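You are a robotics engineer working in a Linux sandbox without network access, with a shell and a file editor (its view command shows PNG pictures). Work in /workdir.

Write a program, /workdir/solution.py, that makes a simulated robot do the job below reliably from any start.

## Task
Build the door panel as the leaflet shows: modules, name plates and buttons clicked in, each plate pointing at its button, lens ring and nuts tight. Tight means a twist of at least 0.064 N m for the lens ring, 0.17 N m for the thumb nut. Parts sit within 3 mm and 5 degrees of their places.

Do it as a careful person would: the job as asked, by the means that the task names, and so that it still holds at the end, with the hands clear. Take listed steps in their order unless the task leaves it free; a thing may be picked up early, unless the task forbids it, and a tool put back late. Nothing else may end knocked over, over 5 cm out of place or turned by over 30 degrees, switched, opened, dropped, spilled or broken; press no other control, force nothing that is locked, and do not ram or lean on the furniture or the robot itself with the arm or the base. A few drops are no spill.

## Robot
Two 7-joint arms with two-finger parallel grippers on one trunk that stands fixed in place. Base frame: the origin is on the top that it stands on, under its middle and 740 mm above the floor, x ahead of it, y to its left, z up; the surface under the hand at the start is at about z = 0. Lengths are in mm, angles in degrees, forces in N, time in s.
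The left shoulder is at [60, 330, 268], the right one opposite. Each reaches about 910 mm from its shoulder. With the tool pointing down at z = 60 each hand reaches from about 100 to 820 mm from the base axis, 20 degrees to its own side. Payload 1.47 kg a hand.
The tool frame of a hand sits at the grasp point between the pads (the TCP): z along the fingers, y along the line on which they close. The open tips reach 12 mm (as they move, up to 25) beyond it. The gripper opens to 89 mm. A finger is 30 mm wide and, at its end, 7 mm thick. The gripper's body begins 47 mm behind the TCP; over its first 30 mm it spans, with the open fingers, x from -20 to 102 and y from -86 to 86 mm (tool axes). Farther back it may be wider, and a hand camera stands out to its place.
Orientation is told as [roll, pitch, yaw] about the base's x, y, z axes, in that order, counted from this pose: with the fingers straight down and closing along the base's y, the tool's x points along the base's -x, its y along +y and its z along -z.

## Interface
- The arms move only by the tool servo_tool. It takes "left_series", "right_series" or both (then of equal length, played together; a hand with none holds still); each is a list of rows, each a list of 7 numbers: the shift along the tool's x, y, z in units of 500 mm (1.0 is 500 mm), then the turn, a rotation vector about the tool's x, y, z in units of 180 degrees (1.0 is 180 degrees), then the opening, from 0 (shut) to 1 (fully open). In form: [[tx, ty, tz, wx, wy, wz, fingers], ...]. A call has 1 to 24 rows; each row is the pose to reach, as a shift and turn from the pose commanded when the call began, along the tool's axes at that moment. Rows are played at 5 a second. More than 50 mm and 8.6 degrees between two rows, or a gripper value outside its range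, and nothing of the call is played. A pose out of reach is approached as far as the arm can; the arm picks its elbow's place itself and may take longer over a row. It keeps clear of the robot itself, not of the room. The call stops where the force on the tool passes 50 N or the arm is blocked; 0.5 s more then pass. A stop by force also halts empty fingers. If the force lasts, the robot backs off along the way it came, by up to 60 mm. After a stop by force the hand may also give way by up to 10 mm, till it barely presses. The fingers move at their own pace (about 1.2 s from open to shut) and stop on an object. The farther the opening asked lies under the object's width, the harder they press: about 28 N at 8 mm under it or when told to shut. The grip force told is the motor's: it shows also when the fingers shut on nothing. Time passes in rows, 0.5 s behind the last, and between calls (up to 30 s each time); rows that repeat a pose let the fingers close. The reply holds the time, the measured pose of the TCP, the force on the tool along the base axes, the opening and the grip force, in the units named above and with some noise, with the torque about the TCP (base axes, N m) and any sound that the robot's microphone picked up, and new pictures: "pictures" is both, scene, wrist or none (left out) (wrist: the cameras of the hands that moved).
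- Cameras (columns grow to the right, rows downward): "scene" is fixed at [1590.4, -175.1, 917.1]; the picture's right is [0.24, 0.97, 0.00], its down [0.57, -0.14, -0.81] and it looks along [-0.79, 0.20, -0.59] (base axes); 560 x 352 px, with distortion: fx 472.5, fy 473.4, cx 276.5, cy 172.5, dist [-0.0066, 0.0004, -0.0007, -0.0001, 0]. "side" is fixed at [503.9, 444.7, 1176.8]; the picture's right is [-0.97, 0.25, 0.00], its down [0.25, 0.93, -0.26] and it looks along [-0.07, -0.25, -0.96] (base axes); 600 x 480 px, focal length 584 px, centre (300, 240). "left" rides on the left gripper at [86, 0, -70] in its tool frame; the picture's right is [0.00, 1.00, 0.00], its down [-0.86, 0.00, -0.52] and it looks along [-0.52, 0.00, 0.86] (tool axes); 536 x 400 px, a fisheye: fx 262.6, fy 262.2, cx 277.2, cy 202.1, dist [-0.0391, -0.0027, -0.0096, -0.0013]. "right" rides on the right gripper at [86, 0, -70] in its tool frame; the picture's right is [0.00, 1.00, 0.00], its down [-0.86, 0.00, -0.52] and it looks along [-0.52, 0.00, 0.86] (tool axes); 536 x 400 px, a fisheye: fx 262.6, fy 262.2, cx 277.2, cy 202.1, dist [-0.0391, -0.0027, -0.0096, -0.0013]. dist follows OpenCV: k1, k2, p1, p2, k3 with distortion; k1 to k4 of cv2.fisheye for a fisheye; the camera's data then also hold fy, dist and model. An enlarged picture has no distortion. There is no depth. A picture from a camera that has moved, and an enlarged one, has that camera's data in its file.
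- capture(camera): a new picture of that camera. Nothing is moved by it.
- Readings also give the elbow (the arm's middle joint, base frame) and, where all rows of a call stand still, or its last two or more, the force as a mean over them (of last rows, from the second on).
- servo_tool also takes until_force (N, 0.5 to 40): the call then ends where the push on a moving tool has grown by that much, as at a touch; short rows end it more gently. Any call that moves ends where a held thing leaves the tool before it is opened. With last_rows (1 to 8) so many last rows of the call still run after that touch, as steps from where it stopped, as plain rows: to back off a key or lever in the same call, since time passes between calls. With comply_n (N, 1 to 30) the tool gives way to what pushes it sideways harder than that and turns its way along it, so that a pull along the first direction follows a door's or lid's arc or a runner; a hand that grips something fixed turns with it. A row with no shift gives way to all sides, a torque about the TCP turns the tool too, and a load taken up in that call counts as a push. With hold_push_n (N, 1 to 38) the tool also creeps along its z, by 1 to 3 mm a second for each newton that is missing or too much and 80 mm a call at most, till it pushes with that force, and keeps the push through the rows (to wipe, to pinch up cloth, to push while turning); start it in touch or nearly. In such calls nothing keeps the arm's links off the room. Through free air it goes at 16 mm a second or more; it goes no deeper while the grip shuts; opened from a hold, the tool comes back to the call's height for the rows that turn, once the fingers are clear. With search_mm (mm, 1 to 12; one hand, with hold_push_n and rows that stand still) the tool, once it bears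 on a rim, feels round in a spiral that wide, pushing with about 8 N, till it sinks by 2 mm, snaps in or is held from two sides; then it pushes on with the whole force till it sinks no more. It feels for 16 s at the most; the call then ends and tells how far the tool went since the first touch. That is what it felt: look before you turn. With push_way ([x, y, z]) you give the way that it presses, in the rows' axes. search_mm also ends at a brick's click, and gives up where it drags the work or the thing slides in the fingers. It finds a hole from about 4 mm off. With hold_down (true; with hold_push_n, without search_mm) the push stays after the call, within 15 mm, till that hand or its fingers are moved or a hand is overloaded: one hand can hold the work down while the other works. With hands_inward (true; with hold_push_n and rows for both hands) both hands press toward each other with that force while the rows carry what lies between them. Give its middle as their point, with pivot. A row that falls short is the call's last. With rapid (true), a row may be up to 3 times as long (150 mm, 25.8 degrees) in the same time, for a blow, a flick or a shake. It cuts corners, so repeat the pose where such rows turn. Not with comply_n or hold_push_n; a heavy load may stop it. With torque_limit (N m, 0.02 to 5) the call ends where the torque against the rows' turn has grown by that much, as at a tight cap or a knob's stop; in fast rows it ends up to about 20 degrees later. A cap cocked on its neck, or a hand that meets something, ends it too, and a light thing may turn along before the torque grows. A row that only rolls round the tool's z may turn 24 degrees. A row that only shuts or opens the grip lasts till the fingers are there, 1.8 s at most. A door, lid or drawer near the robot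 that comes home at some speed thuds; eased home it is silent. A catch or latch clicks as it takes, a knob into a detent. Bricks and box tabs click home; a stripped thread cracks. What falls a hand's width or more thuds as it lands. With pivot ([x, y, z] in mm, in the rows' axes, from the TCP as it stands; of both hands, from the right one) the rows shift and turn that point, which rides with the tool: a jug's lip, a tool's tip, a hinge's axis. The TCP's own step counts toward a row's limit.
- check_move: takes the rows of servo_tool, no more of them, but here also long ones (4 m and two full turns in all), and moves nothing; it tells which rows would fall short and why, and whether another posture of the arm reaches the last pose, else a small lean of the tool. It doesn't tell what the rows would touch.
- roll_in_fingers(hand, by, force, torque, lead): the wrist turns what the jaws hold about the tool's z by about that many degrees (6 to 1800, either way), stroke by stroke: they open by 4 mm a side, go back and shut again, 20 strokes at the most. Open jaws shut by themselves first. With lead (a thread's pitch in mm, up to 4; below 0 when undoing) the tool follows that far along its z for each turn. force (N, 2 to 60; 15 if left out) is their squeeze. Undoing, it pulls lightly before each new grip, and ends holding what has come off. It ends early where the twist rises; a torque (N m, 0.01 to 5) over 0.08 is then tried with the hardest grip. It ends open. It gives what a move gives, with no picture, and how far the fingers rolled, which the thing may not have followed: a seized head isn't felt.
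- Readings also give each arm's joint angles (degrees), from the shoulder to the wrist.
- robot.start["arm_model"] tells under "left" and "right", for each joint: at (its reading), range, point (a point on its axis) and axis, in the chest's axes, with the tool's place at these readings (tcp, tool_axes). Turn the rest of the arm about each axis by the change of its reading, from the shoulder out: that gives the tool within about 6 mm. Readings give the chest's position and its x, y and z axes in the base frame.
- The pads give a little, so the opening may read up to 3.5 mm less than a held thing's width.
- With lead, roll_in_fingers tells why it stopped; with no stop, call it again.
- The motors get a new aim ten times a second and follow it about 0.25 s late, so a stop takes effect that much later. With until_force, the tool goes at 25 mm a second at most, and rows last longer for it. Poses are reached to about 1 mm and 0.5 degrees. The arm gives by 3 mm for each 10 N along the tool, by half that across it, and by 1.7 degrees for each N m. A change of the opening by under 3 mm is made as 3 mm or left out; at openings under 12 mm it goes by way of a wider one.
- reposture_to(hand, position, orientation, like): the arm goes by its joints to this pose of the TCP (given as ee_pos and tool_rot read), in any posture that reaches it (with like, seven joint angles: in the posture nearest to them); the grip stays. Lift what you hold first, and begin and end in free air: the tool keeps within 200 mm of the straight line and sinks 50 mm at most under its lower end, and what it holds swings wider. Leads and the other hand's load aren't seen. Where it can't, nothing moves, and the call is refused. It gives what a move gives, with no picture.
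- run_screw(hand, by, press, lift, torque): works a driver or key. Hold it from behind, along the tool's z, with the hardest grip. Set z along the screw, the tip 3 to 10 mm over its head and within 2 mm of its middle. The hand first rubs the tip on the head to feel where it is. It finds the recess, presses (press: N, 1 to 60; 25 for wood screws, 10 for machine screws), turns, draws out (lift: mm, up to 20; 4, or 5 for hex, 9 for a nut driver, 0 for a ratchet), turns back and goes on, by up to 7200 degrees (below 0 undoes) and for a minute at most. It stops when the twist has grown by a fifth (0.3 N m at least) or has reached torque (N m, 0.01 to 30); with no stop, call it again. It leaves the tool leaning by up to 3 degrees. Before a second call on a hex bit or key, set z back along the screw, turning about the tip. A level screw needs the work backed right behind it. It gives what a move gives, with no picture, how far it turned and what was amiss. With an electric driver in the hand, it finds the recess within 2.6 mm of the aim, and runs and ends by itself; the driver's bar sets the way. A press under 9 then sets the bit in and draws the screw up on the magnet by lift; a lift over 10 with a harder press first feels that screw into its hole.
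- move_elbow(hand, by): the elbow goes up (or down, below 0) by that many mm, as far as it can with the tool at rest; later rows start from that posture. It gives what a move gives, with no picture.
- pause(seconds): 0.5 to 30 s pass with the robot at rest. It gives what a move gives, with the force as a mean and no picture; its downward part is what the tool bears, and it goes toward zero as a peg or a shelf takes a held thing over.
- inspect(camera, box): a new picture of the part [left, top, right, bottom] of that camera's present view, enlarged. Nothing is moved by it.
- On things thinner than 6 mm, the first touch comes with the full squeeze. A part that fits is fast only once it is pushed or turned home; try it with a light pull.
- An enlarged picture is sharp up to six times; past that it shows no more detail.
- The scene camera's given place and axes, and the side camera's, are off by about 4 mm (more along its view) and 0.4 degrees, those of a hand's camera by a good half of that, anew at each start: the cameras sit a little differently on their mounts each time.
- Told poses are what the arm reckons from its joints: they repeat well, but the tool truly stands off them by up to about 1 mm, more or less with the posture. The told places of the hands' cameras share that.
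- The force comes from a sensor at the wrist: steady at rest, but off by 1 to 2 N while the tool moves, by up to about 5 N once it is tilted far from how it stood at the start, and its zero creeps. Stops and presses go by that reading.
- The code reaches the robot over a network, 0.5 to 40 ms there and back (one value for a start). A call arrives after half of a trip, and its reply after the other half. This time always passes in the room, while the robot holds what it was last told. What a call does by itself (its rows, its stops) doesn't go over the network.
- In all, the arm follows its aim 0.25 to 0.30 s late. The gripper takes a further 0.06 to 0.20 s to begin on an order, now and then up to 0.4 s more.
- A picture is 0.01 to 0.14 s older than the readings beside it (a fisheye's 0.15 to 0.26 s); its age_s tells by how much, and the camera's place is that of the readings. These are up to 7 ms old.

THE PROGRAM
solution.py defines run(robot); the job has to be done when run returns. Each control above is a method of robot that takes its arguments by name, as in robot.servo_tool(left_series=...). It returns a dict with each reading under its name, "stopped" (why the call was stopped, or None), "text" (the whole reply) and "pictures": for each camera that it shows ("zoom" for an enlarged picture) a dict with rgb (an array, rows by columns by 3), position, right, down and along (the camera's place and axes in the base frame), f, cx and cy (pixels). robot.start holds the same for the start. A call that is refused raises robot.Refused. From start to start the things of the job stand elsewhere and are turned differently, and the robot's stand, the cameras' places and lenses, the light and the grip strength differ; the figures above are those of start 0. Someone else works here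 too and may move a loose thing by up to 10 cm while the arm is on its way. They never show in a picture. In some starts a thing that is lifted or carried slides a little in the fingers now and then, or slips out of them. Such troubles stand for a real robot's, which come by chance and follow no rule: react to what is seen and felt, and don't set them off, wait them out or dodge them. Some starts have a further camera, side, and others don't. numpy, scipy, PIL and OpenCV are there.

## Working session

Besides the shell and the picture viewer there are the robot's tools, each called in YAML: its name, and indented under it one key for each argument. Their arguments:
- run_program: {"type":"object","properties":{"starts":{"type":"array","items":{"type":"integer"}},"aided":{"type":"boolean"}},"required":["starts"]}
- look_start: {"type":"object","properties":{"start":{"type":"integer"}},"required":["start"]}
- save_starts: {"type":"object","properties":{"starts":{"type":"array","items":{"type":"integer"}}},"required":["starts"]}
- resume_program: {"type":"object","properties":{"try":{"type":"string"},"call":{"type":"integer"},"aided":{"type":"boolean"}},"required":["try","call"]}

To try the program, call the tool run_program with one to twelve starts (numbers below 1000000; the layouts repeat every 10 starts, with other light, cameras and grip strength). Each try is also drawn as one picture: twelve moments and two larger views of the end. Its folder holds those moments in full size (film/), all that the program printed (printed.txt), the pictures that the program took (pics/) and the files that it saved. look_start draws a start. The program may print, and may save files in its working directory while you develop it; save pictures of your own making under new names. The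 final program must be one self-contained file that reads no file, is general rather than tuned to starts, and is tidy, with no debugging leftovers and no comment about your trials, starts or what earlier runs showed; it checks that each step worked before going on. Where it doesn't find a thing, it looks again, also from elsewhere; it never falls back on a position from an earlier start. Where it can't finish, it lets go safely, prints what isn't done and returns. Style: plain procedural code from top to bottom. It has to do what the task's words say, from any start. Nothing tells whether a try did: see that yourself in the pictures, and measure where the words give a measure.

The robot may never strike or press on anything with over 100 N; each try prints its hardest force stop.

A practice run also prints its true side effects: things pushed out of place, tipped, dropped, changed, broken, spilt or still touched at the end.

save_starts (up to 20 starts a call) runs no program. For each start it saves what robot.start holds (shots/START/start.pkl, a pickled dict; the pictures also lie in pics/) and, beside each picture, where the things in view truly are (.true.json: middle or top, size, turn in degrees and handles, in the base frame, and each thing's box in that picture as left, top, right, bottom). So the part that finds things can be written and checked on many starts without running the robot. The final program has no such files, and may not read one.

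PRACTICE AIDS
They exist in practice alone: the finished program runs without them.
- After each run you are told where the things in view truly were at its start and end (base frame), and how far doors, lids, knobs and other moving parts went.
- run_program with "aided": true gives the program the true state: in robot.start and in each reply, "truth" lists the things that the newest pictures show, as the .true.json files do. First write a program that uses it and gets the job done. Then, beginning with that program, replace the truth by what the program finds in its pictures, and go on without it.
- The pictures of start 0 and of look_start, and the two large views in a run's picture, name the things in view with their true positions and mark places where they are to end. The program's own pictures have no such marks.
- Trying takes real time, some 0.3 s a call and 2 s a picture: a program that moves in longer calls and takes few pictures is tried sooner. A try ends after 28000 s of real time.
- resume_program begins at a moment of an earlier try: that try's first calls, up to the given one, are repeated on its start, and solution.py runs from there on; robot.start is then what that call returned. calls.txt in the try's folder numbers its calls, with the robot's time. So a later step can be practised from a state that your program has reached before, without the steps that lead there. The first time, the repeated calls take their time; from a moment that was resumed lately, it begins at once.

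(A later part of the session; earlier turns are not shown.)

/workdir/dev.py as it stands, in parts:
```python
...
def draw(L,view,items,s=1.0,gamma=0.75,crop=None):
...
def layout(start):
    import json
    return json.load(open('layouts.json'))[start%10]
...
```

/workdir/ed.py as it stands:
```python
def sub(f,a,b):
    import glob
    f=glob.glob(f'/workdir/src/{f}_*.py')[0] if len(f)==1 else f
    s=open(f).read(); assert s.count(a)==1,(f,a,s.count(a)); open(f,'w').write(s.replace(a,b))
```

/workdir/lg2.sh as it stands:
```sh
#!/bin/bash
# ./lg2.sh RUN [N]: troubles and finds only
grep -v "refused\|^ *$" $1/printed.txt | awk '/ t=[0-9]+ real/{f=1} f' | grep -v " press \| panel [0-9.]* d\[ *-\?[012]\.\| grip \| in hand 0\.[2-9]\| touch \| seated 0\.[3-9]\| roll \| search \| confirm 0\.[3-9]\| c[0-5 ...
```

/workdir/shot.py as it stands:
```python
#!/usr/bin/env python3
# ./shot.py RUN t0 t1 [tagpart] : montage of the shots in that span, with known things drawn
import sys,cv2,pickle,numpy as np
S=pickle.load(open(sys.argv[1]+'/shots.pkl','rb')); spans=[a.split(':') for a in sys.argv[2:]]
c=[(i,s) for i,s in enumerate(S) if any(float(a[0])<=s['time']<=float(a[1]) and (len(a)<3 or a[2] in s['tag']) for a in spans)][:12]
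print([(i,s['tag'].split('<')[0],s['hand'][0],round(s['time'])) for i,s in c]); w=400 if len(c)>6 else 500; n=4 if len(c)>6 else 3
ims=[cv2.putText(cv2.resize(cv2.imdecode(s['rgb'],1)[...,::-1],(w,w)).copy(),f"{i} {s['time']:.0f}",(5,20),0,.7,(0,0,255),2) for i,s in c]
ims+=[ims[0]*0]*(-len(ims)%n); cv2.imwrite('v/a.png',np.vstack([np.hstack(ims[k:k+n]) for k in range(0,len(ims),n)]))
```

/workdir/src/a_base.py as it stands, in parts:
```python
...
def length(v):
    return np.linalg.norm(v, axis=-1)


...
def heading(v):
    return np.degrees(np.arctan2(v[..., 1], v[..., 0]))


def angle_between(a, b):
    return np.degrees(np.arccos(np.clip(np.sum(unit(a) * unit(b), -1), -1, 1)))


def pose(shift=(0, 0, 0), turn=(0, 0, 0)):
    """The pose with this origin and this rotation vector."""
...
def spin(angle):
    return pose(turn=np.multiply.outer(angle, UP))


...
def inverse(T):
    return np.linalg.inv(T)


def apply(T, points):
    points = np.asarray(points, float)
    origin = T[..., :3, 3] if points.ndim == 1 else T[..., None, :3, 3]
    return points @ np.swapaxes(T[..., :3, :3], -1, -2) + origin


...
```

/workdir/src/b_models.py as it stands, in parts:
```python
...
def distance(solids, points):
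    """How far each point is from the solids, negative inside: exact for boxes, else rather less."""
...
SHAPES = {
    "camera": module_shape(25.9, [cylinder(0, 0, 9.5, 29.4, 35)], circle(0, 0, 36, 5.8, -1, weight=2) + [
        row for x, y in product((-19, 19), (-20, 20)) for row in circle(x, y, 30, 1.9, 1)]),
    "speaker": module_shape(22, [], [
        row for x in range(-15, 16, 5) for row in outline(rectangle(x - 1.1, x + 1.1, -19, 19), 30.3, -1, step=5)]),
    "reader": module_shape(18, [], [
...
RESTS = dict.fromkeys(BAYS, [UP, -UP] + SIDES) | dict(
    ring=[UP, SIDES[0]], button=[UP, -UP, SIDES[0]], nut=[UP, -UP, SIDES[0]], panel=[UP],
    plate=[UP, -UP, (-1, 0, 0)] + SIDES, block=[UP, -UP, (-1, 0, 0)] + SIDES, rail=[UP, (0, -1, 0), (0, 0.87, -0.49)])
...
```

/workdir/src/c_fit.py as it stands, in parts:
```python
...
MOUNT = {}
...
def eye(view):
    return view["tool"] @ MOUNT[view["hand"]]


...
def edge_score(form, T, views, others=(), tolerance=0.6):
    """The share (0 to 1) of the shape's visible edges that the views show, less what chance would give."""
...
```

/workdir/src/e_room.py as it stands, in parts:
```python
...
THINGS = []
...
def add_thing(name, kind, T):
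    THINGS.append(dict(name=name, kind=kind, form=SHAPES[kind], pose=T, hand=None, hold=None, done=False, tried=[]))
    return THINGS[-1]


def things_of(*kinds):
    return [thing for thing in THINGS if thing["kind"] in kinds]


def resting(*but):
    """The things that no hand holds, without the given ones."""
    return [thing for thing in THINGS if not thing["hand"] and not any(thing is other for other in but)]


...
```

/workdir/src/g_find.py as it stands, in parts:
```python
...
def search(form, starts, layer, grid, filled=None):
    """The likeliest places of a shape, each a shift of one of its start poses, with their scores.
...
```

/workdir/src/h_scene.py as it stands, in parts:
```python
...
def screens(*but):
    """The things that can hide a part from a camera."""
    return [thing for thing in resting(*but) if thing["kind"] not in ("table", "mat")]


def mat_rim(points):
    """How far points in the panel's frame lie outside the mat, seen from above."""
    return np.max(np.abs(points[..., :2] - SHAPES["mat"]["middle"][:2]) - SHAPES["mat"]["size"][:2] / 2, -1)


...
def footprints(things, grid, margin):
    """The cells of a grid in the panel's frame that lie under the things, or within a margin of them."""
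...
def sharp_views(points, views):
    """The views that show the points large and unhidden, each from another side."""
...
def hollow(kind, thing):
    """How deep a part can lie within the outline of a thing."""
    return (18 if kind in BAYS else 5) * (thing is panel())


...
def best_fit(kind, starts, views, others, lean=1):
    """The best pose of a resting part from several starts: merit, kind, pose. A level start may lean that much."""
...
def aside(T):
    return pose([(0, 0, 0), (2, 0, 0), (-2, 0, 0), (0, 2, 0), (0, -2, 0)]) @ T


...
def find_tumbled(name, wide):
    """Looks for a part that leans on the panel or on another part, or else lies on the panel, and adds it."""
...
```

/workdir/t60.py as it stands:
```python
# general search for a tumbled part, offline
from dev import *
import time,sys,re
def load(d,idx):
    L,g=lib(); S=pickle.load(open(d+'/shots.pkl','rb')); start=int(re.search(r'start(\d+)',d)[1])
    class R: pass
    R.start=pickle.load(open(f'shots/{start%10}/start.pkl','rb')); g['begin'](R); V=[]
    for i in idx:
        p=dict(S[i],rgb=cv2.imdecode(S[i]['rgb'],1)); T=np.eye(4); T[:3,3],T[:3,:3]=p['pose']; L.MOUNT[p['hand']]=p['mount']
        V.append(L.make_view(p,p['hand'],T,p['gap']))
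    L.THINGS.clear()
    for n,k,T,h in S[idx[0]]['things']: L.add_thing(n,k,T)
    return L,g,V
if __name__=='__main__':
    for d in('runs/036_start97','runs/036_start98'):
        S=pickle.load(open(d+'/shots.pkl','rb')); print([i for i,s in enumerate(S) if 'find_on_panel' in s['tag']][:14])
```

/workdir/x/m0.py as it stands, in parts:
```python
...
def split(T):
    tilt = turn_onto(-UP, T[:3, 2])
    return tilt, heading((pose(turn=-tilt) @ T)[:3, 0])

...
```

```bash
cd /workdir; for s in 120 124 126; do echo "=== $s"; ./lg2.sh runs/038_start$s 45; done
```

```text
=== 120
camera: the fingers did not close on the camera
 342 camera 0.66 d[ 521.6 -352.9 0. ] r[-0. 0. 16.] 
drops at [4, 11]
camera: the camera slipped out of the fingers
 372 camera 0.69 d[ 531.8 -202.9 7.5] r[ 0.3 0. 164.7] 
reader: the reader slipped out of the fingers
 503 reader 0.73 d[ 618.8 -120.5 8. ] r[ -0. 0. 147.3] 
white plate: DROPPED at [-65. -14. 72.]
 1002 tumbled 0.44 d[480. -37.3 50.2] r[ 0.3 -0.5 157.9] 
green plate t=1117 right c9.4 w35 A[ 85 350 32 12 27 -25] B[ 67 611 40 -24 -18 126]
green plate: the fingers did not close on the green plate
 1178 green plate 0.38 d[86.3 -3.9 0. ] r[-0. -0. -2.7] 
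green plate t=1178 left c12.1 w30 A[-84 320 31 -18 -24 144] B[-23 318 39 30 -5 -99]
green plate: the green plate slipped out of the fingers
 1260 green plate 0.37 d[ 86.9 -38.2 0. ] r[ -0. -0. -19.6] 
green plate: no hand can take the green plate
Giving up: no hand can take the green plate. Parts not in place: green plate, button, button, button, rail, rail, block, bloc
end 1294.7 real 2789 done 6
=== 124
drops at [4, 9, 10, 12, 13]
white plate: DROPPED at [ 91. -13. 68.]
 686 tumbled 0.44 d[376.5 -0.5 44.4] r[-49.3 20.8 127.2] 
white plate t=686 right c6.6 w30 A[ 48 458 75 -12 1 -93] B[ 43 651 34 -22 -20 132]
 767 confirm 0.03 d[-1.8 -0.2 -0. ] r[-0. -0. -0.5] 
white plate: the white plate is not where it was
 993 tumbled 0.28 d[ 468. -110. 61.3] r[-112.4 45.1 89.6] 
 1224 tumbled 0.26 d[465. -96.2 66.5] r[-149.8 62.6 42.5] 
white plate: the white plate is not in sight
 1434 tumbled 0.26 d[465.7 -95.6 66.4] r[-151.4 64. 44.7] 
white plate: the white plate is not in sight
 1640 tumbled 0.23 d[451.9 -92.1 63.7] r[128.1 -53.9 75.1] 
white plate: the white plate is not in sight
 1866 tumbled 0.25 d[ 462.2 -102.8 58. ] r[-32.2 -69.2 -36.7] 
white plate: the white plate is not in sight
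 2127 tumbled 0.26 d[ 467.8 -110.3 60.9] r[-111.8 44.7 90.1] 
white plate: the white plate is not in sight
 2356 tumbled 0.27 d[465. -96.2 66.7] r[-149.5 61.8 40.9] 
white plate: the white plate is not in sight
Giving up: the white plate is not in sight. Parts not in place: white plate, yellow plate, green plate, button, button, butto
end 2361.4 real 4600 done 4
=== 126
drops at [8, 12, 13, 15]
reader: the reader did not click in
button: DROPPED at [-15. 17. 80.]
 1072 tumbled 0.33 d[363.2 -32.8 50.7] r[ 88.6 -131.7 -35.3] 
button t=1153 left c19.1 w20 A[-50 470 74 -15 3 80] B[-21 372 43 -20 13 -45]
 1205 in hand 0.16 d[ 0.2 0.4 -1.2] r[-0.1 -0.2 -0.1] 
 1228 button 0.53 d[397.7 183.7 7.5] r[ 0. 0. 134.9] 
block: DROPPED at [60. 22. 76.]
 1653 tumbled 0.38 d[368.2 -42.6 63.4] r[ 13.4 15.2 174.8] 
block: DROPPED at [-80. 18. 69.]
 1837 tumbled 0.42 d[ 466. -133.3 62.5] r[-11.2 7.6 -18.3] 
nut: the nut slipped out of the fingers
 1926 nut 0.31 d[189.5 264. 1.5] r[-34.3 15.6 131.1] 
 2228 confirm 0.29 d[-2.2 -0.6 -0. ] r[-0. -0. -0.] 
nut: the nut is not where it was
 2242 nut 0.33 d[282.5 127. 24. ] r[ -68.7 -166.4 0. ] 
nut t=2242 left c16.2 w23 A[-44 303 38 44 7 -81] B[-32 455 40 -36 -27 -53]
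 2320 nut 0.39 d[450. 78.3 18.2] r[ 63.8 66.5 -69.8] 
nut t=2320 left c8.9 w23 A[-34 469 42 -4 -3 -54] B[-35 510 42 0 0 -10]
nut t=2358 right c10.1 w23 A[ 40 558 40 30 3 -85] B[ 40 558 39 -60 -6 -85]
 2439 nut 0.50 d[506.6 9.8 8. ] r[ -0. 0. 135.] 
nut: DROPPED at [-150. 3. 81.]
 2475 seated 0.04 d[-0. 0. 10.] r[ 0. -0. -0.] 
 2500 nut 0.49 d[ 541.1 -244.1 8. ] r[ -0. 0. 134.8] 
 2716 seated 0.28 d[-0.1 0. -0.4] r[-0.1 -0. -0. ] 
end 2719.1 real 5406 done 16
```

```bash
cd /workdir; ./lg.py runs/038_start120 1040 1300 | cut -c1-200; ./shot.py runs/038_start120 1120:1270
```

```text
   1048 search 0.00 d[ 0.3 -0.1 0.2] r[-0. 0.7 0.5] since the first touch: [-1.1, 0.6, 0.0] F[-1.2, 1.5, 8.2]
   1053 panel 0.61 d[-0.5 1.5 0.5] r[-0. 0. -0.1]
   1053 seated 0.55 d[ 0. -0. 0.2] r[-0.3 0.1 0.1]
   1056 press 0.00 d[ 0.5 -0.1 -0.9] r[-0.1 -0.1 0.2] F[-1.7, -1.4, 2.6]
   1056 press 0.00 d[ 0.5 0.2 -0.9] r[ 0.2 -0.1 0.2] F[-1.0, -1.6, 5.2]
   1058 press 0.00 d[ 0.3 0.3 -0.8] r[ 0.5 -0.1 0.2] F[-1.7, -2.2, 9.7]
   1058 press 0.00 d[ 0.3 0.2 -0.7] r[ 0.6 -0.2 0.2] F[-1.9, -1.3, 14.6]
   1060 press 0.00 d[ 0.3 -0.1 -0.6] r[ 0.8 -0.3 0.3] F[-2.3, -0.1, 20.0]
   1060 press 0.00 d[ 0.3 0.2 -0.5] r[ 1.1 -0.3 0.3] F[-1.6, -0.7, 24.3]
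   1061 press 1.00 d[0.3 0.5 0.4] r[ 1.3 -0.2 0.3] heard: snap F[-2.1, -1.0, 28.2]
yellow plate t=1063 right c0.8 w18 A[ 69 496 43 0 0 -24] B[ 50 508 74 0 0 -5]
   1078 confirm 0.50 d[ 1.4 -0.1 0. ] r[0. 0. 0.3]
   1084 grip 0.00 d[-0.4 -0.1 -0.1] r[-0.3 0.3 0. ]
   1088 in hand 0.42 d[-0.5 -0. -0.1] r[-0. 0.2 0. ]
   1088 panel 0.56 d[0.8 0.3 0.4] r[-0. -0. 0.1]
   1094 touch 0.00 d[0.2 0.4 3.7] r[-0.1 0.2 0.1] row 8 : TOUCH F[-1.6, -1.0, 0.2]
   1102 search 0.00 d[-0.1 0.8 0.8] r[-1.1 -0.5 1.2] since the first touch: [-0.5, -1.2, 0.2] | row 2 : it sank and bears again, or is held from two sides F[-1.5, -1.1, 0
   1107 panel 0.59 d[1.2 0.2 0.6] r[-0. -0. 0.1]
   1107 seated 0.50 d[-0.1 -0. 2.3] r[-0. -0.3 0.2]
   1109 press 0.00 d[-1. 0.4 -3.1] r[-0. -0.2 0.2] F[-1.5, -1.1, 0.1]
   1110 press 0.00 d[-2.4 0.4 -0.8] r[-0. -0.1 0.2] F[-0.3, 0.7, 3.6]
   1111 press 0.00 d[-2.6 0.4 -0.7] r[-0. 0.2 0.2] F[0.6, 1.7, 7.1]
   1112 press 0.00 d[-2.3 0.4 -0.6] r[-0. 0.3 0.2] F[-0.7, 0.1, 12.8]
   1113 press 0.00 d[-2.4 0.4 -0.5] r[-0. 0.6 0.2] F[-0.7, 0.0, 17.1]
   1114 press 0.00 d[-2.6 0.7 -0.3] r[0.1 0.9 0.2] F[-1.1, 0.8, 21.1]
   1115 press 1.00 d[-3.2 0.5 0.5] r[0.1 1. 0.2] heard: snap F[0.0, 1.8, 24.3]
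green plate t=1117 right c9.4 w35 A[ 85 350 32 12 27 -25] B[ 67 611 40 -24 -18 126]
   1126 confirm 0.53 d[-0.1 1.2 -0. ] r[-0. 0. 0.6]
   1132 grip -35.00 d[ 0.5 -0.8 -4.5] r[ 0. 0.5 -0.1]
green plate: the fingers did not close on the green plate
   1178 green plate 0.38 d[86.3 -3.9 0. ] r[-0. -0. -2.7]
green plate t=1178 left c12.1 w30 A[-84 320 31 -18 -24 144] B[-23 318 39 30 -5 -99]
   1214 confirm 0.51 d[ 1. -0.5 -0. ] r[-0. 0. -0.2]
   1220 grip -11.60 d[-1.2 0.6 -1.2] r[-0.1 -0.5 0.1]
green plate: the green plate slipped out of the fingers
   1260 green plate 0.37 d[ 86.9 -38.2 0. ] r[ -0. -0. -19.6]
green plate: no hand can take the green plate
green plate: no hand can take the green plate
green plate: no hand can take the green plate
green plate: no hand can take the green plate
green plate: no hand can take the green plate
green plate: no hand can take the green plate
Giving up: no hand can take the green plate. Parts not in place: green plate, button, button, button, rail, rail, block, block, nut, nut
end 1294.7 real 2789 done 6
[(149, 'confirm', 'r', 1126), (150, 'overview', 'l', 1148), (151, 'overview', 'l', 1149), (152, 'overview', 'l', 1151), (153, 'study', 'r', 1170), (154, 'study', 'r', 1178), (155, 'confirm', 'l', 1214), (156, 'overview', 'l', 1227), (157, 'overview', 'l', 1229), (158, 'overview', 'l', 1231), (159, 'study', 'r', 1252), (160, 'study', 'r', 1260)]
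```

View /workdir/v/a.png

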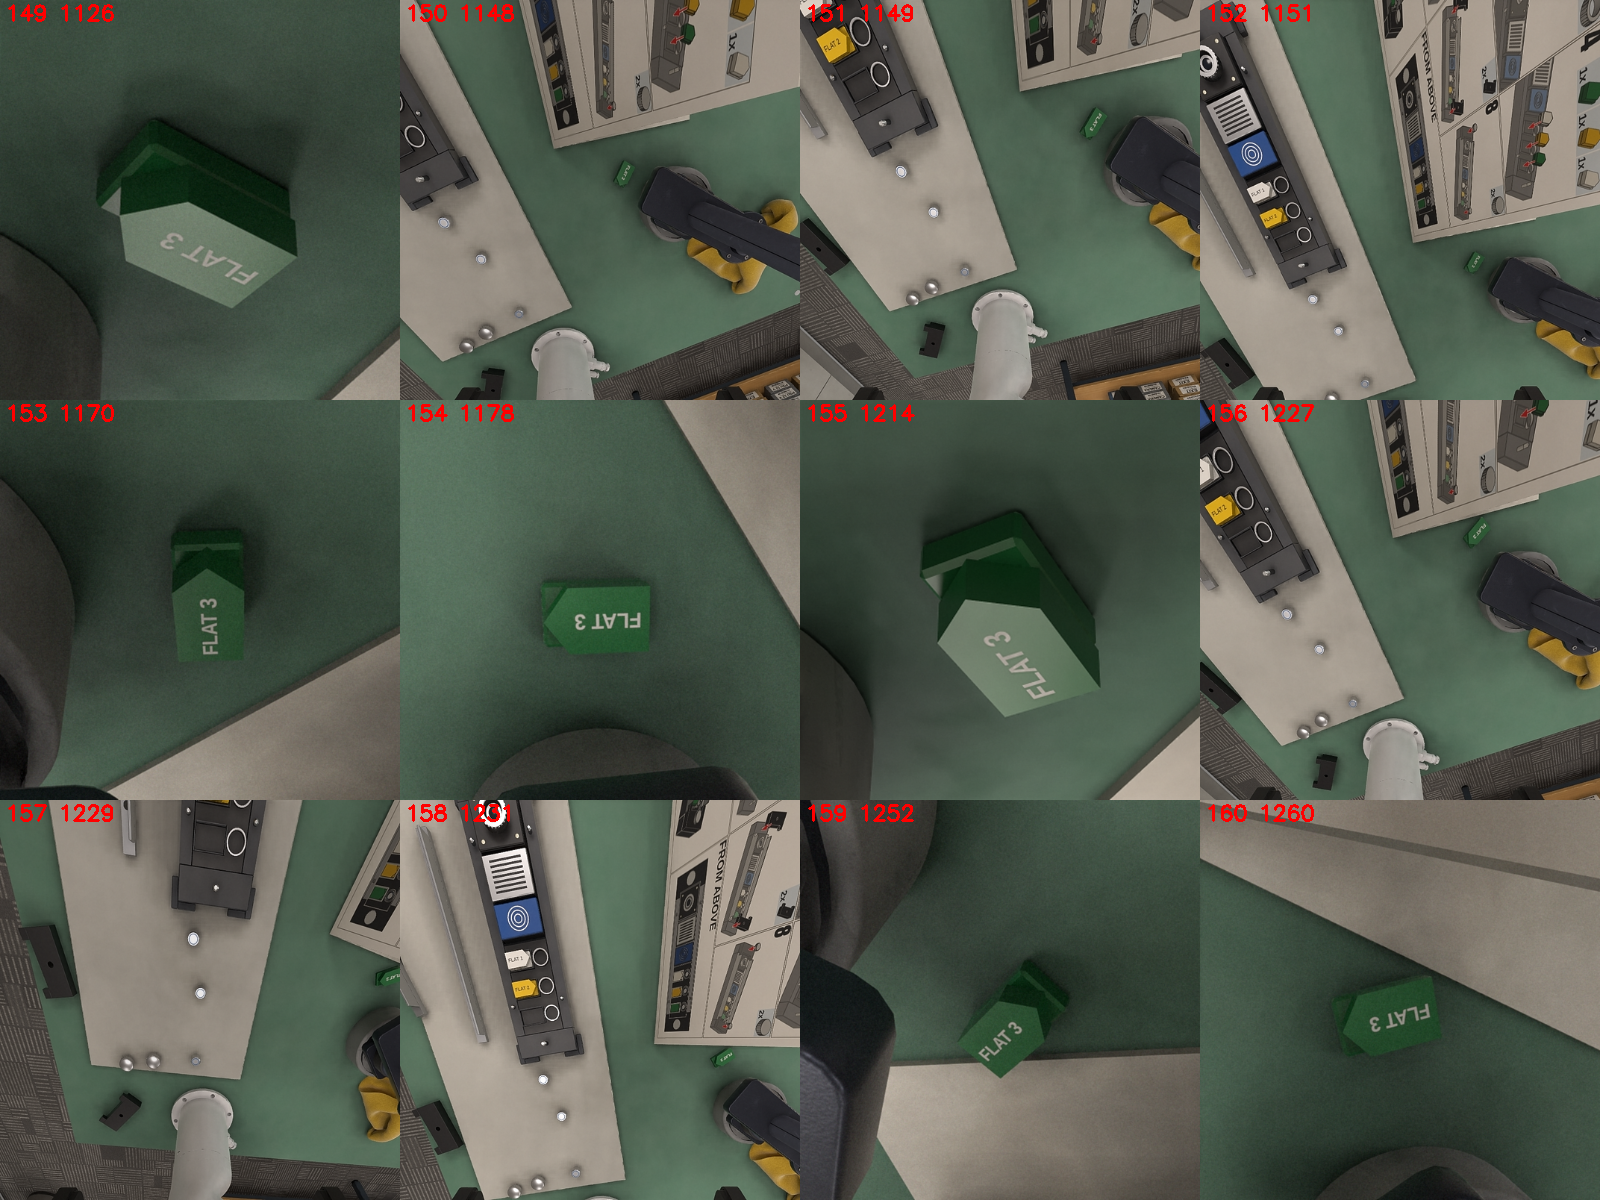

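```bash
cd /workdir; ./lg.py runs/038_start124 660 800 | cut -c1-200; ./shot.py runs/038_start124 660:790; python3 - <<'E'
import pickle
S=pickle.load(open('/workdir/runs/038_start124/shots.pkl','rb'))
last=None
for i,s in enumerate(S):
    tr=[(t['centre'],t['tilt'],t['yaw']) for t in s['truth'] or [] if 'white' in t['name']]
    if tr and tr!=last: print(i,s['time'],s['tag'],tr); last=tr
E
awk '$0 ~ /./' runs/038_start124/calls.txt | awk '{ if ($0 ~ / (68[5-9]|69[0-9]|7[0-6][0-9])\.[0-9]/) print }' | cut -c1-150 | head -40
```

```text
   686 tumbled 0.44 d[376.5 -0.5 44.4] r[-49.3 20.8 127.2]
white plate t=686 right c6.6 w30 A[ 48 458 75 -12 1 -93] B[ 43 651 34 -22 -20 132]
   729 confirm 0.54 d[ 1.1 0.1 -0.9] r[0. 0. 1.4]
   734 grip 0.40 d[ 0.6 -0. -0.1] r[ 0.3 0. -0. ]
   745 in hand 0.45 d[-0.3 -0. 0. ] r[-0. -0.1 0. ]
white plate t=751 left c0.5 w18 A[-24 535 35 0 0 109] B[-47 503 74 0 0 -88]
   767 confirm 0.03 d[-1.8 -0.2 -0. ] r[-0. -0. -0.5]
white plate: the white plate is not where it was
[(91, 'study', 'r', 665), (92, 'study', 'r', 668), (93, 'study', 'r', 670), (94, 'study', 'r', 672), (95, 'study', 'l', 683), (96, 'study', 'l', 686), (97, 'confirm', 'r', 729), (98, 'measure', 'r', 745), (99, 'confirm', 'l', 767), (100, 'overview', 'l', 772), (101, 'overview', 'r', 783), (102, 'overview', 'r', 785)]
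0 16.5 overview<<genexpr><overviews [([67.0, 72.0, 8.0], 0, -141.0)]
69 536.9 overview<<genexpr><overviews [([373.0, 3.0, 50.0], 42, 135.0)]
98 745.1 measure<put_down<fetch [([546.0, 110.0, 67.0], 0, -6.0)]
99 767.4 confirm<take<fetch [([1931.0, 76.0, -732.0], 0, -179.0)]
419 685.8 s servo_tool
420 685.9 s inspect
421 715.9 s check_move
422 720.9 s servo_tool
423 722.9 s servo_tool
424 725.4 s reposture_to
425 725.6 s check_move
426 728.7 s servo_tool
427 728.8 s inspect
428 730.2 s servo_tool
429 732.4 s servo_tool
430 733.8 s servo_tool
431 735.1 s servo_tool
432 737.4 s reposture_to
433 737.5 s check_move
434 742.5 s servo_tool
435 745.1 s servo_tool
436 745.1 s inspect
437 746.4 s servo_tool
438 747.9 s servo_tool
439 748.8 s servo_tool
440 750.2 s servo_tool
441 751.4 s servo_tool
442 752.1 s check_move
443 757.1 s servo_tool
444 758.3 s servo_tool
445 761.4 s reposture_to
446 761.5 s check_move
447 766.6 s servo_tool
448 767.4 s servo_tool
449 767.4 s inspect
450 767.7 s check_move
```

View /workdir/v/a.png

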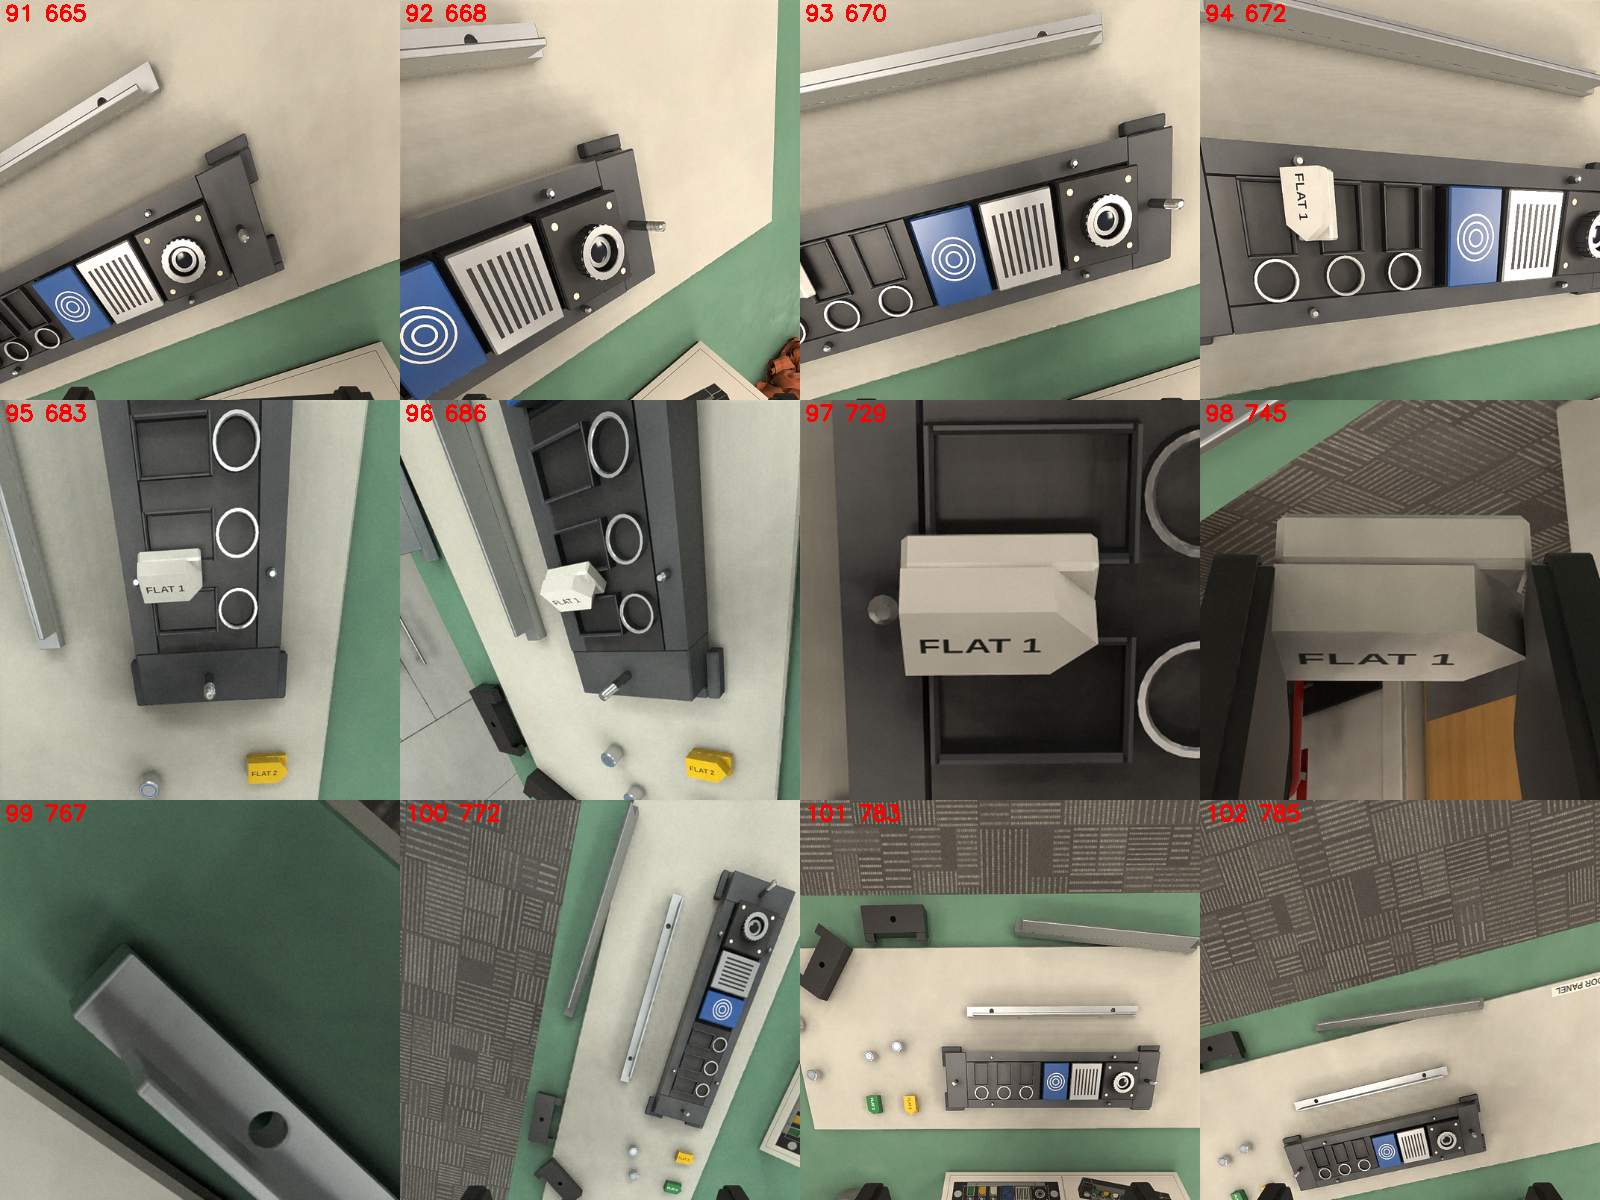

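```bash
cd /workdir; grep -v "refused\|^ *$\|reposture" runs/038_start124/printed.txt | head -22 | sed -E 's/ +/ /g' | cut -c1-100; python3 - <<'E'
import pickle,numpy as np
S=pickle.load(open('/workdir/runs/038_start124/shots.pkl','rb'))
print([(n,T[:3,3].round().tolist()) for n,k,T,h in S[98]['things'] if k=='rail'])
print([(i,round(s['time']),s['tag'][:22]) for i,s in enumerate(S[:62]) if i>22])
E
for d in runs/03[5-8]_*; do echo -n "$d "; grep -v "refused\|^ *$\|reposture" $d/printed.txt | awk '/ t=[0-9]+ real/{exit} {print}' | grep -E "^ +[0-9]+ (camera|speaker|reader|ring|white|yellow|green|button|rail|block|nut)" | awk '{n++; if ($2=="rail") r=r" "$3} END {print n, r}'; done
```

```text
 190 reader 0.78 d[ 647.1 -147.9 8. ] r[ 0. 0. 98.6] 
 190 speaker 0.74 d[ 484.2 -430.9 0. ] r[ -0. -0. -71.1] 
 190 block 0.69 d[307.7 270.5 8.3] r[ -0. 0.1 -82.3] 
 190 camera 0.61 d[ 578.8 -310.9 8.7] r[-0.3 -0.1 30.5] 
 190 rail 0.53 d[494.7 0.7 8. ] r[ 0. 0. 134.9] 
 190 block 0.49 d[419.1 237.4 0. ] r[-0. 0. 45.9] 
 231 ring 0.70 d[ 707.9 -224.4 8. ] r[ -0. 0. -45.1] 
 231 button 0.60 d[166.1 199.8 7.5] r[ -0. -0. 134.9] 
 231 button 0.56 d[293.7 131.6 7.5] r[ 0. 0. 135.2] 
 231 white plate 0.55 d[66.5 73.1 0. ] r[ 0. -0. -140.9] 
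 231 nut 0.55 d[210.2 263.9 8. ] r[ 0. 0. 135.1] 
 231 button 0.53 d[252.5 152.6 7.5] r[ 0. 0. 135.1] 
 231 nut 0.51 d[182.2 313.7 0. ] r[ 0. 0. 135.1] 
 231 yellow plate 0.50 d[237. 60.4 8. ] r[ 0. 0. 135.] 
 231 green plate 0.46 d[194.3 102.6 8. ] r[ 0. 0. 134.8] 
camera t=231 real=1065 right c1.6 w54 tip[-12.3 0. 18.7] A[ 3 530 50 0 0 28] B[ 22 479 65 0 0 -67]
 276 confirm 0.71 d[ 0.7 0.4 -0. ] r[-0. -0. -0.1] 
 281 grip 0.10 d[ 0.1 -0.1 -0.8] r[0.2 0.2 0. ] 
drops at [4, 9, 10, 12, 13]
 287 in hand 0.56 d[-0.2 -0.2 0. ] r[-0.1 -0.1 0. ] 
 287 panel 0.49 d[0.1 0.5 0.4] r[ 0. -0. -0.1] 
 292 touch 0.00 d[-0.6 0.3 8.1] r[0.2 0. 0.2] row 12 : TOUCH F[1.1, -0.1, -6.0]
[('rail', [495.0, 1.0, 8.0])]
[(23, 105, 'calibrate<look_around<'), (24, 120, 'study<find_parts<look_'), (25, 120, 'study<find_parts<look_'), (26, 120, 'study<find_parts<look_'), (27, 124, 'study<find_parts<look_'), (28, 124, 'study<find_parts<look_'), (29, 127, 'study<find_parts<look_'), (30, 130, 'study<find_parts<look_'), (31, 132, 'study<find_parts<look_'), (32, 135, 'study<find_parts<look_'), (33, 138, 'study<find_parts<look_'), (34, 140, 'study<find_parts<look_'), (35, 153, 'study<find_parts<look_'), (36, 155, 'study<find_parts<look_'), (37, 158, 'study<find_parts<look_'), (38, 160, 'study<find_parts<look_'), (39, 163, 'study<find_parts<look_'), (40, 166, 'study<find_parts<look_'), (41, 169, 'study<find_parts<look_'), (42, 171, 'study<find_parts<look_'), (43, 174, 'study<find_parts<look_'), (44, 178, 'study<find_parts<look_'), (45, 181, 'study<find_parts<look_'), (46, 187, 'study<find_parts<look_'), (47, 190, 'study<find_parts<look_'), (48, 222, 'study<find_parts<look_'), (49, 225, 'study<find_parts<look_'), (50, 228, 'study<find_parts<look_'), (51, 231, 'study<find_parts<look_'), (52, 276, 'confirm<take<fetch'),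 (53, 287, 'measure<set_in<set_in'), (54, 287, 'seat_view<set_in<set_i'), (55, 297, 'seat_view<check_seat<p'), (56, 313, 'confirm<take<fetch'), (57, 328, 'measure<set_in<set_in'), (58, 328, 'seat_view<set_in<set_i'), (59, 338, 'seat_view<check_seat<p'), (60, 356, 'confirm<take<fetch'), (61, 372, 'measure<set_in<set_in')]
runs/035_start82 15  0.55 0.54
runs/035_start83 15  0.58 0.41
runs/035_start84 16  0.55 0.40
runs/035_start85  
runs/035_start88 16  0.45 0.31
runs/036_start105 16  0.37 0.32
runs/036_start90 16  0.55 0.47
runs/036_start91 16  0.58 0.56
runs/036_start95 16  0.53 0.38
runs/036_start96 16  0.43 0.42
runs/036_start97 16  0.60 0.55
runs/036_start98 15  0.53
runs/036_start99 15  0.57 0.48
runs/037_start110 16  0.57 0.45
runs/037_start111 16  0.55 0.51
runs/037_start112 16  0.60 0.54
runs/037_start113 16  0.45 0.37
runs/037_start114 15  0.59
runs/037_start116 16  0.53 0.41
runs/037_start117 16  0.49 0.40
runs/037_start119 16  0.56 0.52
runs/038_start120 16  0.62 0.48
runs/038_start121 16  0.58 0.55
runs/038_start122 15  0.58 0.50
runs/038_start123 16  0.61 0.51
runs/038_start124 15  0.53
runs/038_start126 16  0.46 0.40
runs/038_start127 16  0.60 0.55
runs/038_start128 16  0.44 0.38
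```

```bash
cd /workdir; cat > t68.py <<'E'
# initial survey offline from stored views: t68.py RUN...
from t60 import *
np.set_printoptions(suppress=True,linewidth=200)
def survey(d):
    S=pickle.load(open(d+'/shots.pkl','rb')); n=next(i for i,s in enumerate(S) if s['tag'].startswith('confirm'))
    close=[i for i in range(n) if 'find_parts' in S[i]['tag']]; wide=[i for i in range(close[0]) if S[i]['tag'].startswith(('overview','calibrate'))]
    if any('leaflet' in s['tag'] or 'ridge' in s['tag'] for s in S[:n]): wide=wide[-24:]
    for i in wide: S[i]['mount']=S[close[-1]]['mount'] if S[i]['hand']==S[close[-1]]['hand'] else next((S[j]['mount'] for j in close if S[j]['hand']==S[i]['hand']),S[i]['mount'])
    L,g,V=load(d,close+wide)
    for h in L.HANDS: L.MOUNT[h]=next(s['mount'] for s in S[close[0]:] if s['hand']==h)
    C,W=V[:len(close)],V[len(close):]
    def study(spots,views):
        if not views: views+=C
    g['study']=study
    return L,g,C,W,S[n]['things']
if __name__=='__main__':
  for d in sys.argv[1:]:
    L,g,C,W,things=survey(d); s=int(re.search(r'start(\d+)',d)[1]); got=[L.apply(T,L.SHAPES[k]['middle']) for n,k,T,h in things if k in L.RESTS]
    print(d,[(x['name'],x['centre'],x['tilt'],x['yaw']) for x in layout(s) if min(L.length(np.array(got)-x['centre']))>5])
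E
python3 t68.py runs/035_start82 runs/035_start83 runs/036_start98 runs/036_start99 runs/037_start114 runs/038_start122 runs/038_start124
```

```text
runs/035_start82 [('white name plate', [105.0, 186.0, 13.0], 21, 90.0)]
runs/035_start83 [('speaker module', [592.0, -369.0, 21.0], 19, -137.0)]
runs/036_start98 [('side rail', [804.0, -55.0, 7.0], 90, -45.0)]
runs/036_start99 [('white name plate', [101.0, 193.0, 12.0], 16, 77.0)]
runs/037_start114 [('side rail', [611.0, 17.0, 21.0], 16, 127.0)]
runs/038_start122 [('white name plate', [105.0, 186.0, 13.0], 21, 90.0)]
runs/038_start124 [('side rail', [611.0, 17.0, 21.0], 16, 127.0)]
```

```bash
cd /workdir; python3 - <<'E'
from ed import sub
sub('h','''    gaps = [distance(thing["form"]["solids"], apply(inverse(thing["pose"]) @ frame, points)) for thing in screens()]
    room = np.min([gap + hollow(kind, thing) for gap, thing in zip(gaps, screens())], 0)
''','''    gaps = [distance(thing["form"]["solids"], apply(inverse(thing["pose"]) @ frame, points)) for thing in resting()]
    room = np.min([gap + hollow(kind, thing) for gap, thing in zip(gaps, resting())], 0)
''')
sub('h','''grid[footprints(things_of(*RESTS), grid, 12)]''','''grid[footprints(things_of(*RESTS), grid, 12) | (np.abs(mat_rim(grid)) < 60)]''')
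E
cat > t69.py <<'E'
from t68 import *
for d,name in zip(sys.argv[1::2],sys.argv[2::2]):
    L,g,C,W,things=survey(d); L.THINGS.clear()
    for n,k,T,h in things: L.add_thing(n,k,T)
    def study(spots,views):
        if not views:
            views+=L.sharp_views(spots[0],C)[:3] if len(spots)==1 else []
            if len(spots)==1: print('  study',spots[0].mean(0).round(),np.ptp(spots[0],axis=0).round(),len(views))
    g['study']=study; ft=g['fit_tumbled']
    def fit_tumbled(*a):
        m,T=ft(*a)
        if m: print('    ',round(m,2),L.apply(T,L.SHAPES[name.split()[-1]]['middle']).round(1),L.heading(T[:3,0]).round(),L.angle_between(T[:3,2],L.UP).round())
        return m,T
    g['fit_tumbled']=fit_tumbled; g['note']=lambda *a:0
    t=time.time(); print(d,name); L.find_tumbled(name,W); print('  ',round(time.time()-t),'s',flush=True)
E
(timeout 550 python3 t69.py runs/035_start82 "white plate" runs/035_start83 speaker runs/036_start98 rail runs/036_start99 "white plate" > o1.txt 2>&1 &); timeout 550 python3 t69.py runs/037_start114 rail runs/038_start122 "white plate" runs/038_start124 rail > o2.txt 2>&1; sleep 20; cat o1.txt o2.txt
```

```text
runs/035_start82 white plate
  study [419.  83.  20.] [40. 51.  0.] 3
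     0.16 [361.4 108.   56.3] -89.0 106.0
  study [ 607. -243.   20.] [24. 27.  0.] 2
     0.22 [ 595.6 -230.3   52.3] 141.0 20.0
  study [101. 187.  20.] [42. 29.  0.] 2
     0.56 [105.  185.8  12.5] 90.0 22.0
   44 s
runs/035_start83 speaker
  study [ 773. -171.   20.] [36. 36.  0.] 2
     0.18 [ 765.7 -181.3   34.4] 47.0 105.0
  study [491. -59.  20.] [32. 38.  0.] 2
     0.26 [476.  -78.1  52.9] 126.0 71.0
  study [ 591. -365.   20.] [ 66. 117.   0.] 2
     0.51 [ 591.5 -368.5   20.4] -137.0 19.0
   74 s
runs/036_start98 rail
  study [811. -58.  20.] [185. 173.   0.] 3
     0.28 [803.9 -56.2   8.5] -45.0 89.0
   63 s
runs/037_start114 rail
  study [613.  17.  20.] [147. 183.   0.] 2
     0.14 [616.6  16.   44.3] 126.0 29.0
   83 s
runs/038_start122 white plate
  study [ 795. -114.   20.] [29. 29.  0.] 2
     0.25 [ 805.5 -128.7   24.6] 129.0 87.0
  study [ 819. -145.   20.] [13. 13.  0.] 2
     0.28 [ 811.  -135.4   20.8] 42.0 74.0
  study [ 605. -246.   20.] [29. 29.  0.] 3
     0.14 [ 594.  -232.7   47.1] 141.0 16.0
  study [100. 187.  20.] [40. 26.  0.] 2
     0.6 [104.5 185.6  11.8] 90.0 20.0
   54 s
runs/038_start124 rail
  study [613.  18.  20.] [162. 202.   0.] 2
     0.09 [609.   46.3  39.8] -44.0 90.0
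   86 s
```

```bash
cd /workdir; cat > t70.py <<'E'
from t68 import *
ims=[]
for d in sys.argv[1:]:
    L,g,C,W,things=survey(d); L.THINGS.clear(); s=int(re.search(r'start(\d+)',d)[1]); form=L.SHAPES['rail']
    x=[x for x in layout(s) if 'rail' in x['name']][1]
    for n,k,T,h in things:
        if L.length(L.apply(T,L.SHAPES[k]['middle'])-x['centre'])>8: L.add_thing(n,k,T)
    pts=L.apply(L.pose(x['centre'])@L.spin(x['yaw']),[(u,0,0) for u in range(-120,121,10)]); V=L.sharp_views(pts,C)[:3]; R=[]
    for yaw in(0,180):
        for r in(1,-1):
            T=L.pose(x['centre'])@L.spin(x['yaw']+yaw)@L.pose(turn=(r*x['tilt'],0,0))@L.pose(-form['middle'])
            R.append(L.best_fit('rail',L.aside(T),V,L.screens(),8))
    print(d,x['centre'],x['tilt'],len(V),[round(r[0],2) for r in R]); m,_,T=max(R,key=lambda r:r[0])
    print('  ',L.apply(T,form['middle']).round(1),T[2,:3].round(2),[round(L.edge_score(form,T,[v],L.screens()),2) for v in V],[round(v['f']/L.length(L.eye(v)[:3,3]-x['centre']),2) for v in V])
    ims+=[cv2.resize(draw(L,v,[(form,T)],1.5),(750,750)) for v in V[:2]]
cv2.imwrite('v/a.png',np.vstack([np.hstack(ims[k:k+2]) for k in range(0,len(ims),2)]))
E
python3 t70.py runs/038_start124 runs/036_start98; sed -n 1,200p src/c_fit.py | sed -n 60,160p
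```

```text
runs/038_start124 [611.0, 17.0, 21.0] 16 2 [np.float64(0.33), np.float64(0.15), np.float64(0.13), np.float64(0.14)]
   [610.8  18.   20.2] [-0.04  0.26  0.97] [np.float64(0.4), np.float64(0.27)] [np.float64(1.26), np.float64(1.31)]
runs/036_start98 [804.0, -55.0, 7.0] 90 3 [np.float64(0.11), np.float64(0.27), np.float64(0.19), np.float64(0.07)]
   [804.  -56.    7.9] [-0.   -1.    0.02] [np.float64(0.37), np.float64(0.0), np.float64(0.58)] [np.float64(1.07), np.float64(1.67), np.float64(2.05)]
    return visible


def facing_edges(edges, origin, least):
    """The edge samples that lie on a face turned toward the origin, or on the contour."""
    sight = unit(origin - edges[:, :3])
    first, second = np.sum(sight * edges[:, 6:9], 1), np.sum(sight * edges[:, 9:12], 1)
    return edges[np.where(edges[:, 13] > 0, first * second < 0, np.maximum(first, second) > least)]


def visible_edges(form, T, view, others=()):
    origin = apply(inverse(T), eye(view)[:3, 3])
    edges = facing_edges(form["edges"], origin, 0.1)
    edges = edges[seen(view, apply(T, edges[:, :3]), others)]
    return edges[~hidden(form["solids"], edges[:, :3], origin, 0.5)]


def edge_profiles(edges, T, view, reach):
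    """The strength (0 to 1) of the picture's edges across each edge sample, within reach mm."""
    points = apply(T, edges[:, :3])
    pixels = project(view, points)
    along = unit(project(view, points + 0.1 * edges[:, 3:6] @ T[:3, :3].T) - pixels)
    left = np.c_[along[:, 1], -along[:, 0]]
    scale = view["f"] / np.linalg.norm(points.mean(0) - eye(view)[:3, 3])
    span = max(reach * scale, 1.2)
    offsets = np.linspace(-1, 1, 2 * int(np.clip(1.5 * span, 4, 20)) + 1) * 1.5 * span
    grid = pixels[:, None] + offsets[:, None] * left[:, None]
    slide = max(0.6 * scale, 1)
    behind, here, ahead = (sample(view["colour"], grid + k * slide * along[:, None]) for k in (-1, 0, 1))
    across = np.gradient(behind + here + ahead, axis=1) / (3 * (offsets[1] - offsets[0]))
    skew = (ahead - behind) / (2 * slide)
    strength = np.maximum(np.linalg.norm(across, axis=2) - 1.5 * np.linalg.norm(skew, axis=2) - view["grain"], 0)
    strength[edges[:, 12:13] * across[..., 0] < 0] = 0
    return points, left, offsets, span, strength


def nearest_edges(edges, T, view, reach):
    """For each edge sample, the offset in pixels to the likeliest edge and the trust in it."""
    points, left, offsets, span, strength = edge_profiles(edges, T, view, reach)
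    before, here, after = strength[:, :-2], strength[:, 1:-1], strength[:, 2:]
    trust = here / (here + 1 + 1.5 * view["grain"]) * ((here >= before) & (here > after))
    merit = trust * np.exp(-0.5 * (offsets[1:-1] / span) ** 2)
    row, best = np.arange(len(edges)), np.argmax(merit, 1)
    a, b, c = before[row, best], here[row, best], after[row, best]
    offset = offsets[1:-1][best] + (offsets[1] - offsets[0]) * 0.5 * (c - a) / np.maximum(2 * b - a - c, 1e-6)
    return points, left, offset, span, trust[row, best]


def edge_score(form, T, views, others=(), tolerance=0.6):
    """The share (0 to 1) of the shape's visible edges that the views show, less what chance would give."""
    found = total = 0.0
    for view in views:
        edges = visible_edges(form, T, view, others)
        if len(edges):
            for shift, share in ((0, 0), 1), ((3.3, 3.3), -0.25), ((3.3, -3.3), -0.25):
                _, _, offset, span, trust = nearest_edges(edges, pose(tolerance * vec(*shift, 0)) @ T, view, tolerance)
                found += share * np.sum(edges[:, 14] * trust * np.exp(-0.5 * np.minimum(offset / span, 5) ** 2))
            total += np.sum(edges[:, 14])
    return found / (total + 8)


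def fit(form, start, views, slack, reaches, others=(), mount_of=None):
    """Moves a shape from its start pose until its edges lie on those in the views.

    slack is the likely error of the start: three shifts of the shape's middle and three turns,
    along the shape's own axes. reaches are the distances searched, round by round. With mount_of,
    that hand's camera mount is fitted too.
    """
    T = start.copy()
    centre = pose(form["middle"])
    stiffness = 1 / np.r_[slack[:3], np.radians(slack[3:]), 2, 2, 2, np.radians([0.4] * 3)] ** 2
    mount_start = MOUNT[mount_of].copy() if mount_of else None
    for count, reach in enumerate(reaches):
        blocks, errors, weights = [], [], []
        if count % 3 == 0:
            visible = [visible_edges(form, T, view, others) for view in views]
        for view, edges in zip(views, visible):
            if len(edges) < 4:
                continue
            points, left, offset, span, trust = nearest_edges(edges, T, view, reach)
            E = eye(view)
            local = apply(inverse(E), points)
            pull = np.c_[left, -np.sum(left * local[:, :2], 1) / local[:, 2]]
            own = pull @ E[:3, :3].T @ T[:3, :3]
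            block = np.c_[own, np.cross(edges[:, :3] - form["middle"], own), -pull, -np.cross(local, pull)]
            blocks.append(block * np.repeat((1, view["hand"] == mount_of), 6))
            errors.append(offset * local[:, 2] / view["f"])
            weights.append(trust * edges[:, 14])
        if not blocks:
            break
        J, error, weight = np.concatenate(blocks), np.concatenate(errors), np.concatenate(weights)
        drifts = [inverse(start @ centre) @ T @ centre, inverse(mount_start) @ MOUNT[mount_of] if mount_of else pose()]
        drift = np.concatenate([np.r_[d[:3, 3], np.radians(turn_of(d))] for d in drifts])
        step = np.zeros(12)
        for width in (reach, reach / 2, reach / 3, reach / 3):
            w = weight / (1 + ((error - J @ step) / width) ** 2) ** 2 / (0.6 + reach) ** 2
            step = np.linalg.solve(J.T @ (J * w[:, None]) + np.diag(stiffness), J.T @ (w * error) - stiffness * drift)
        T = T @ centre @ pose(step[:3], np.degrees(step[3:6])) @ inverse(centre)
        if mount_of:
            MOUNT[mount_of] = MOUNT[mount_of] @ pose(step[6:9], np.degrees(step[9:]))
    return T
```

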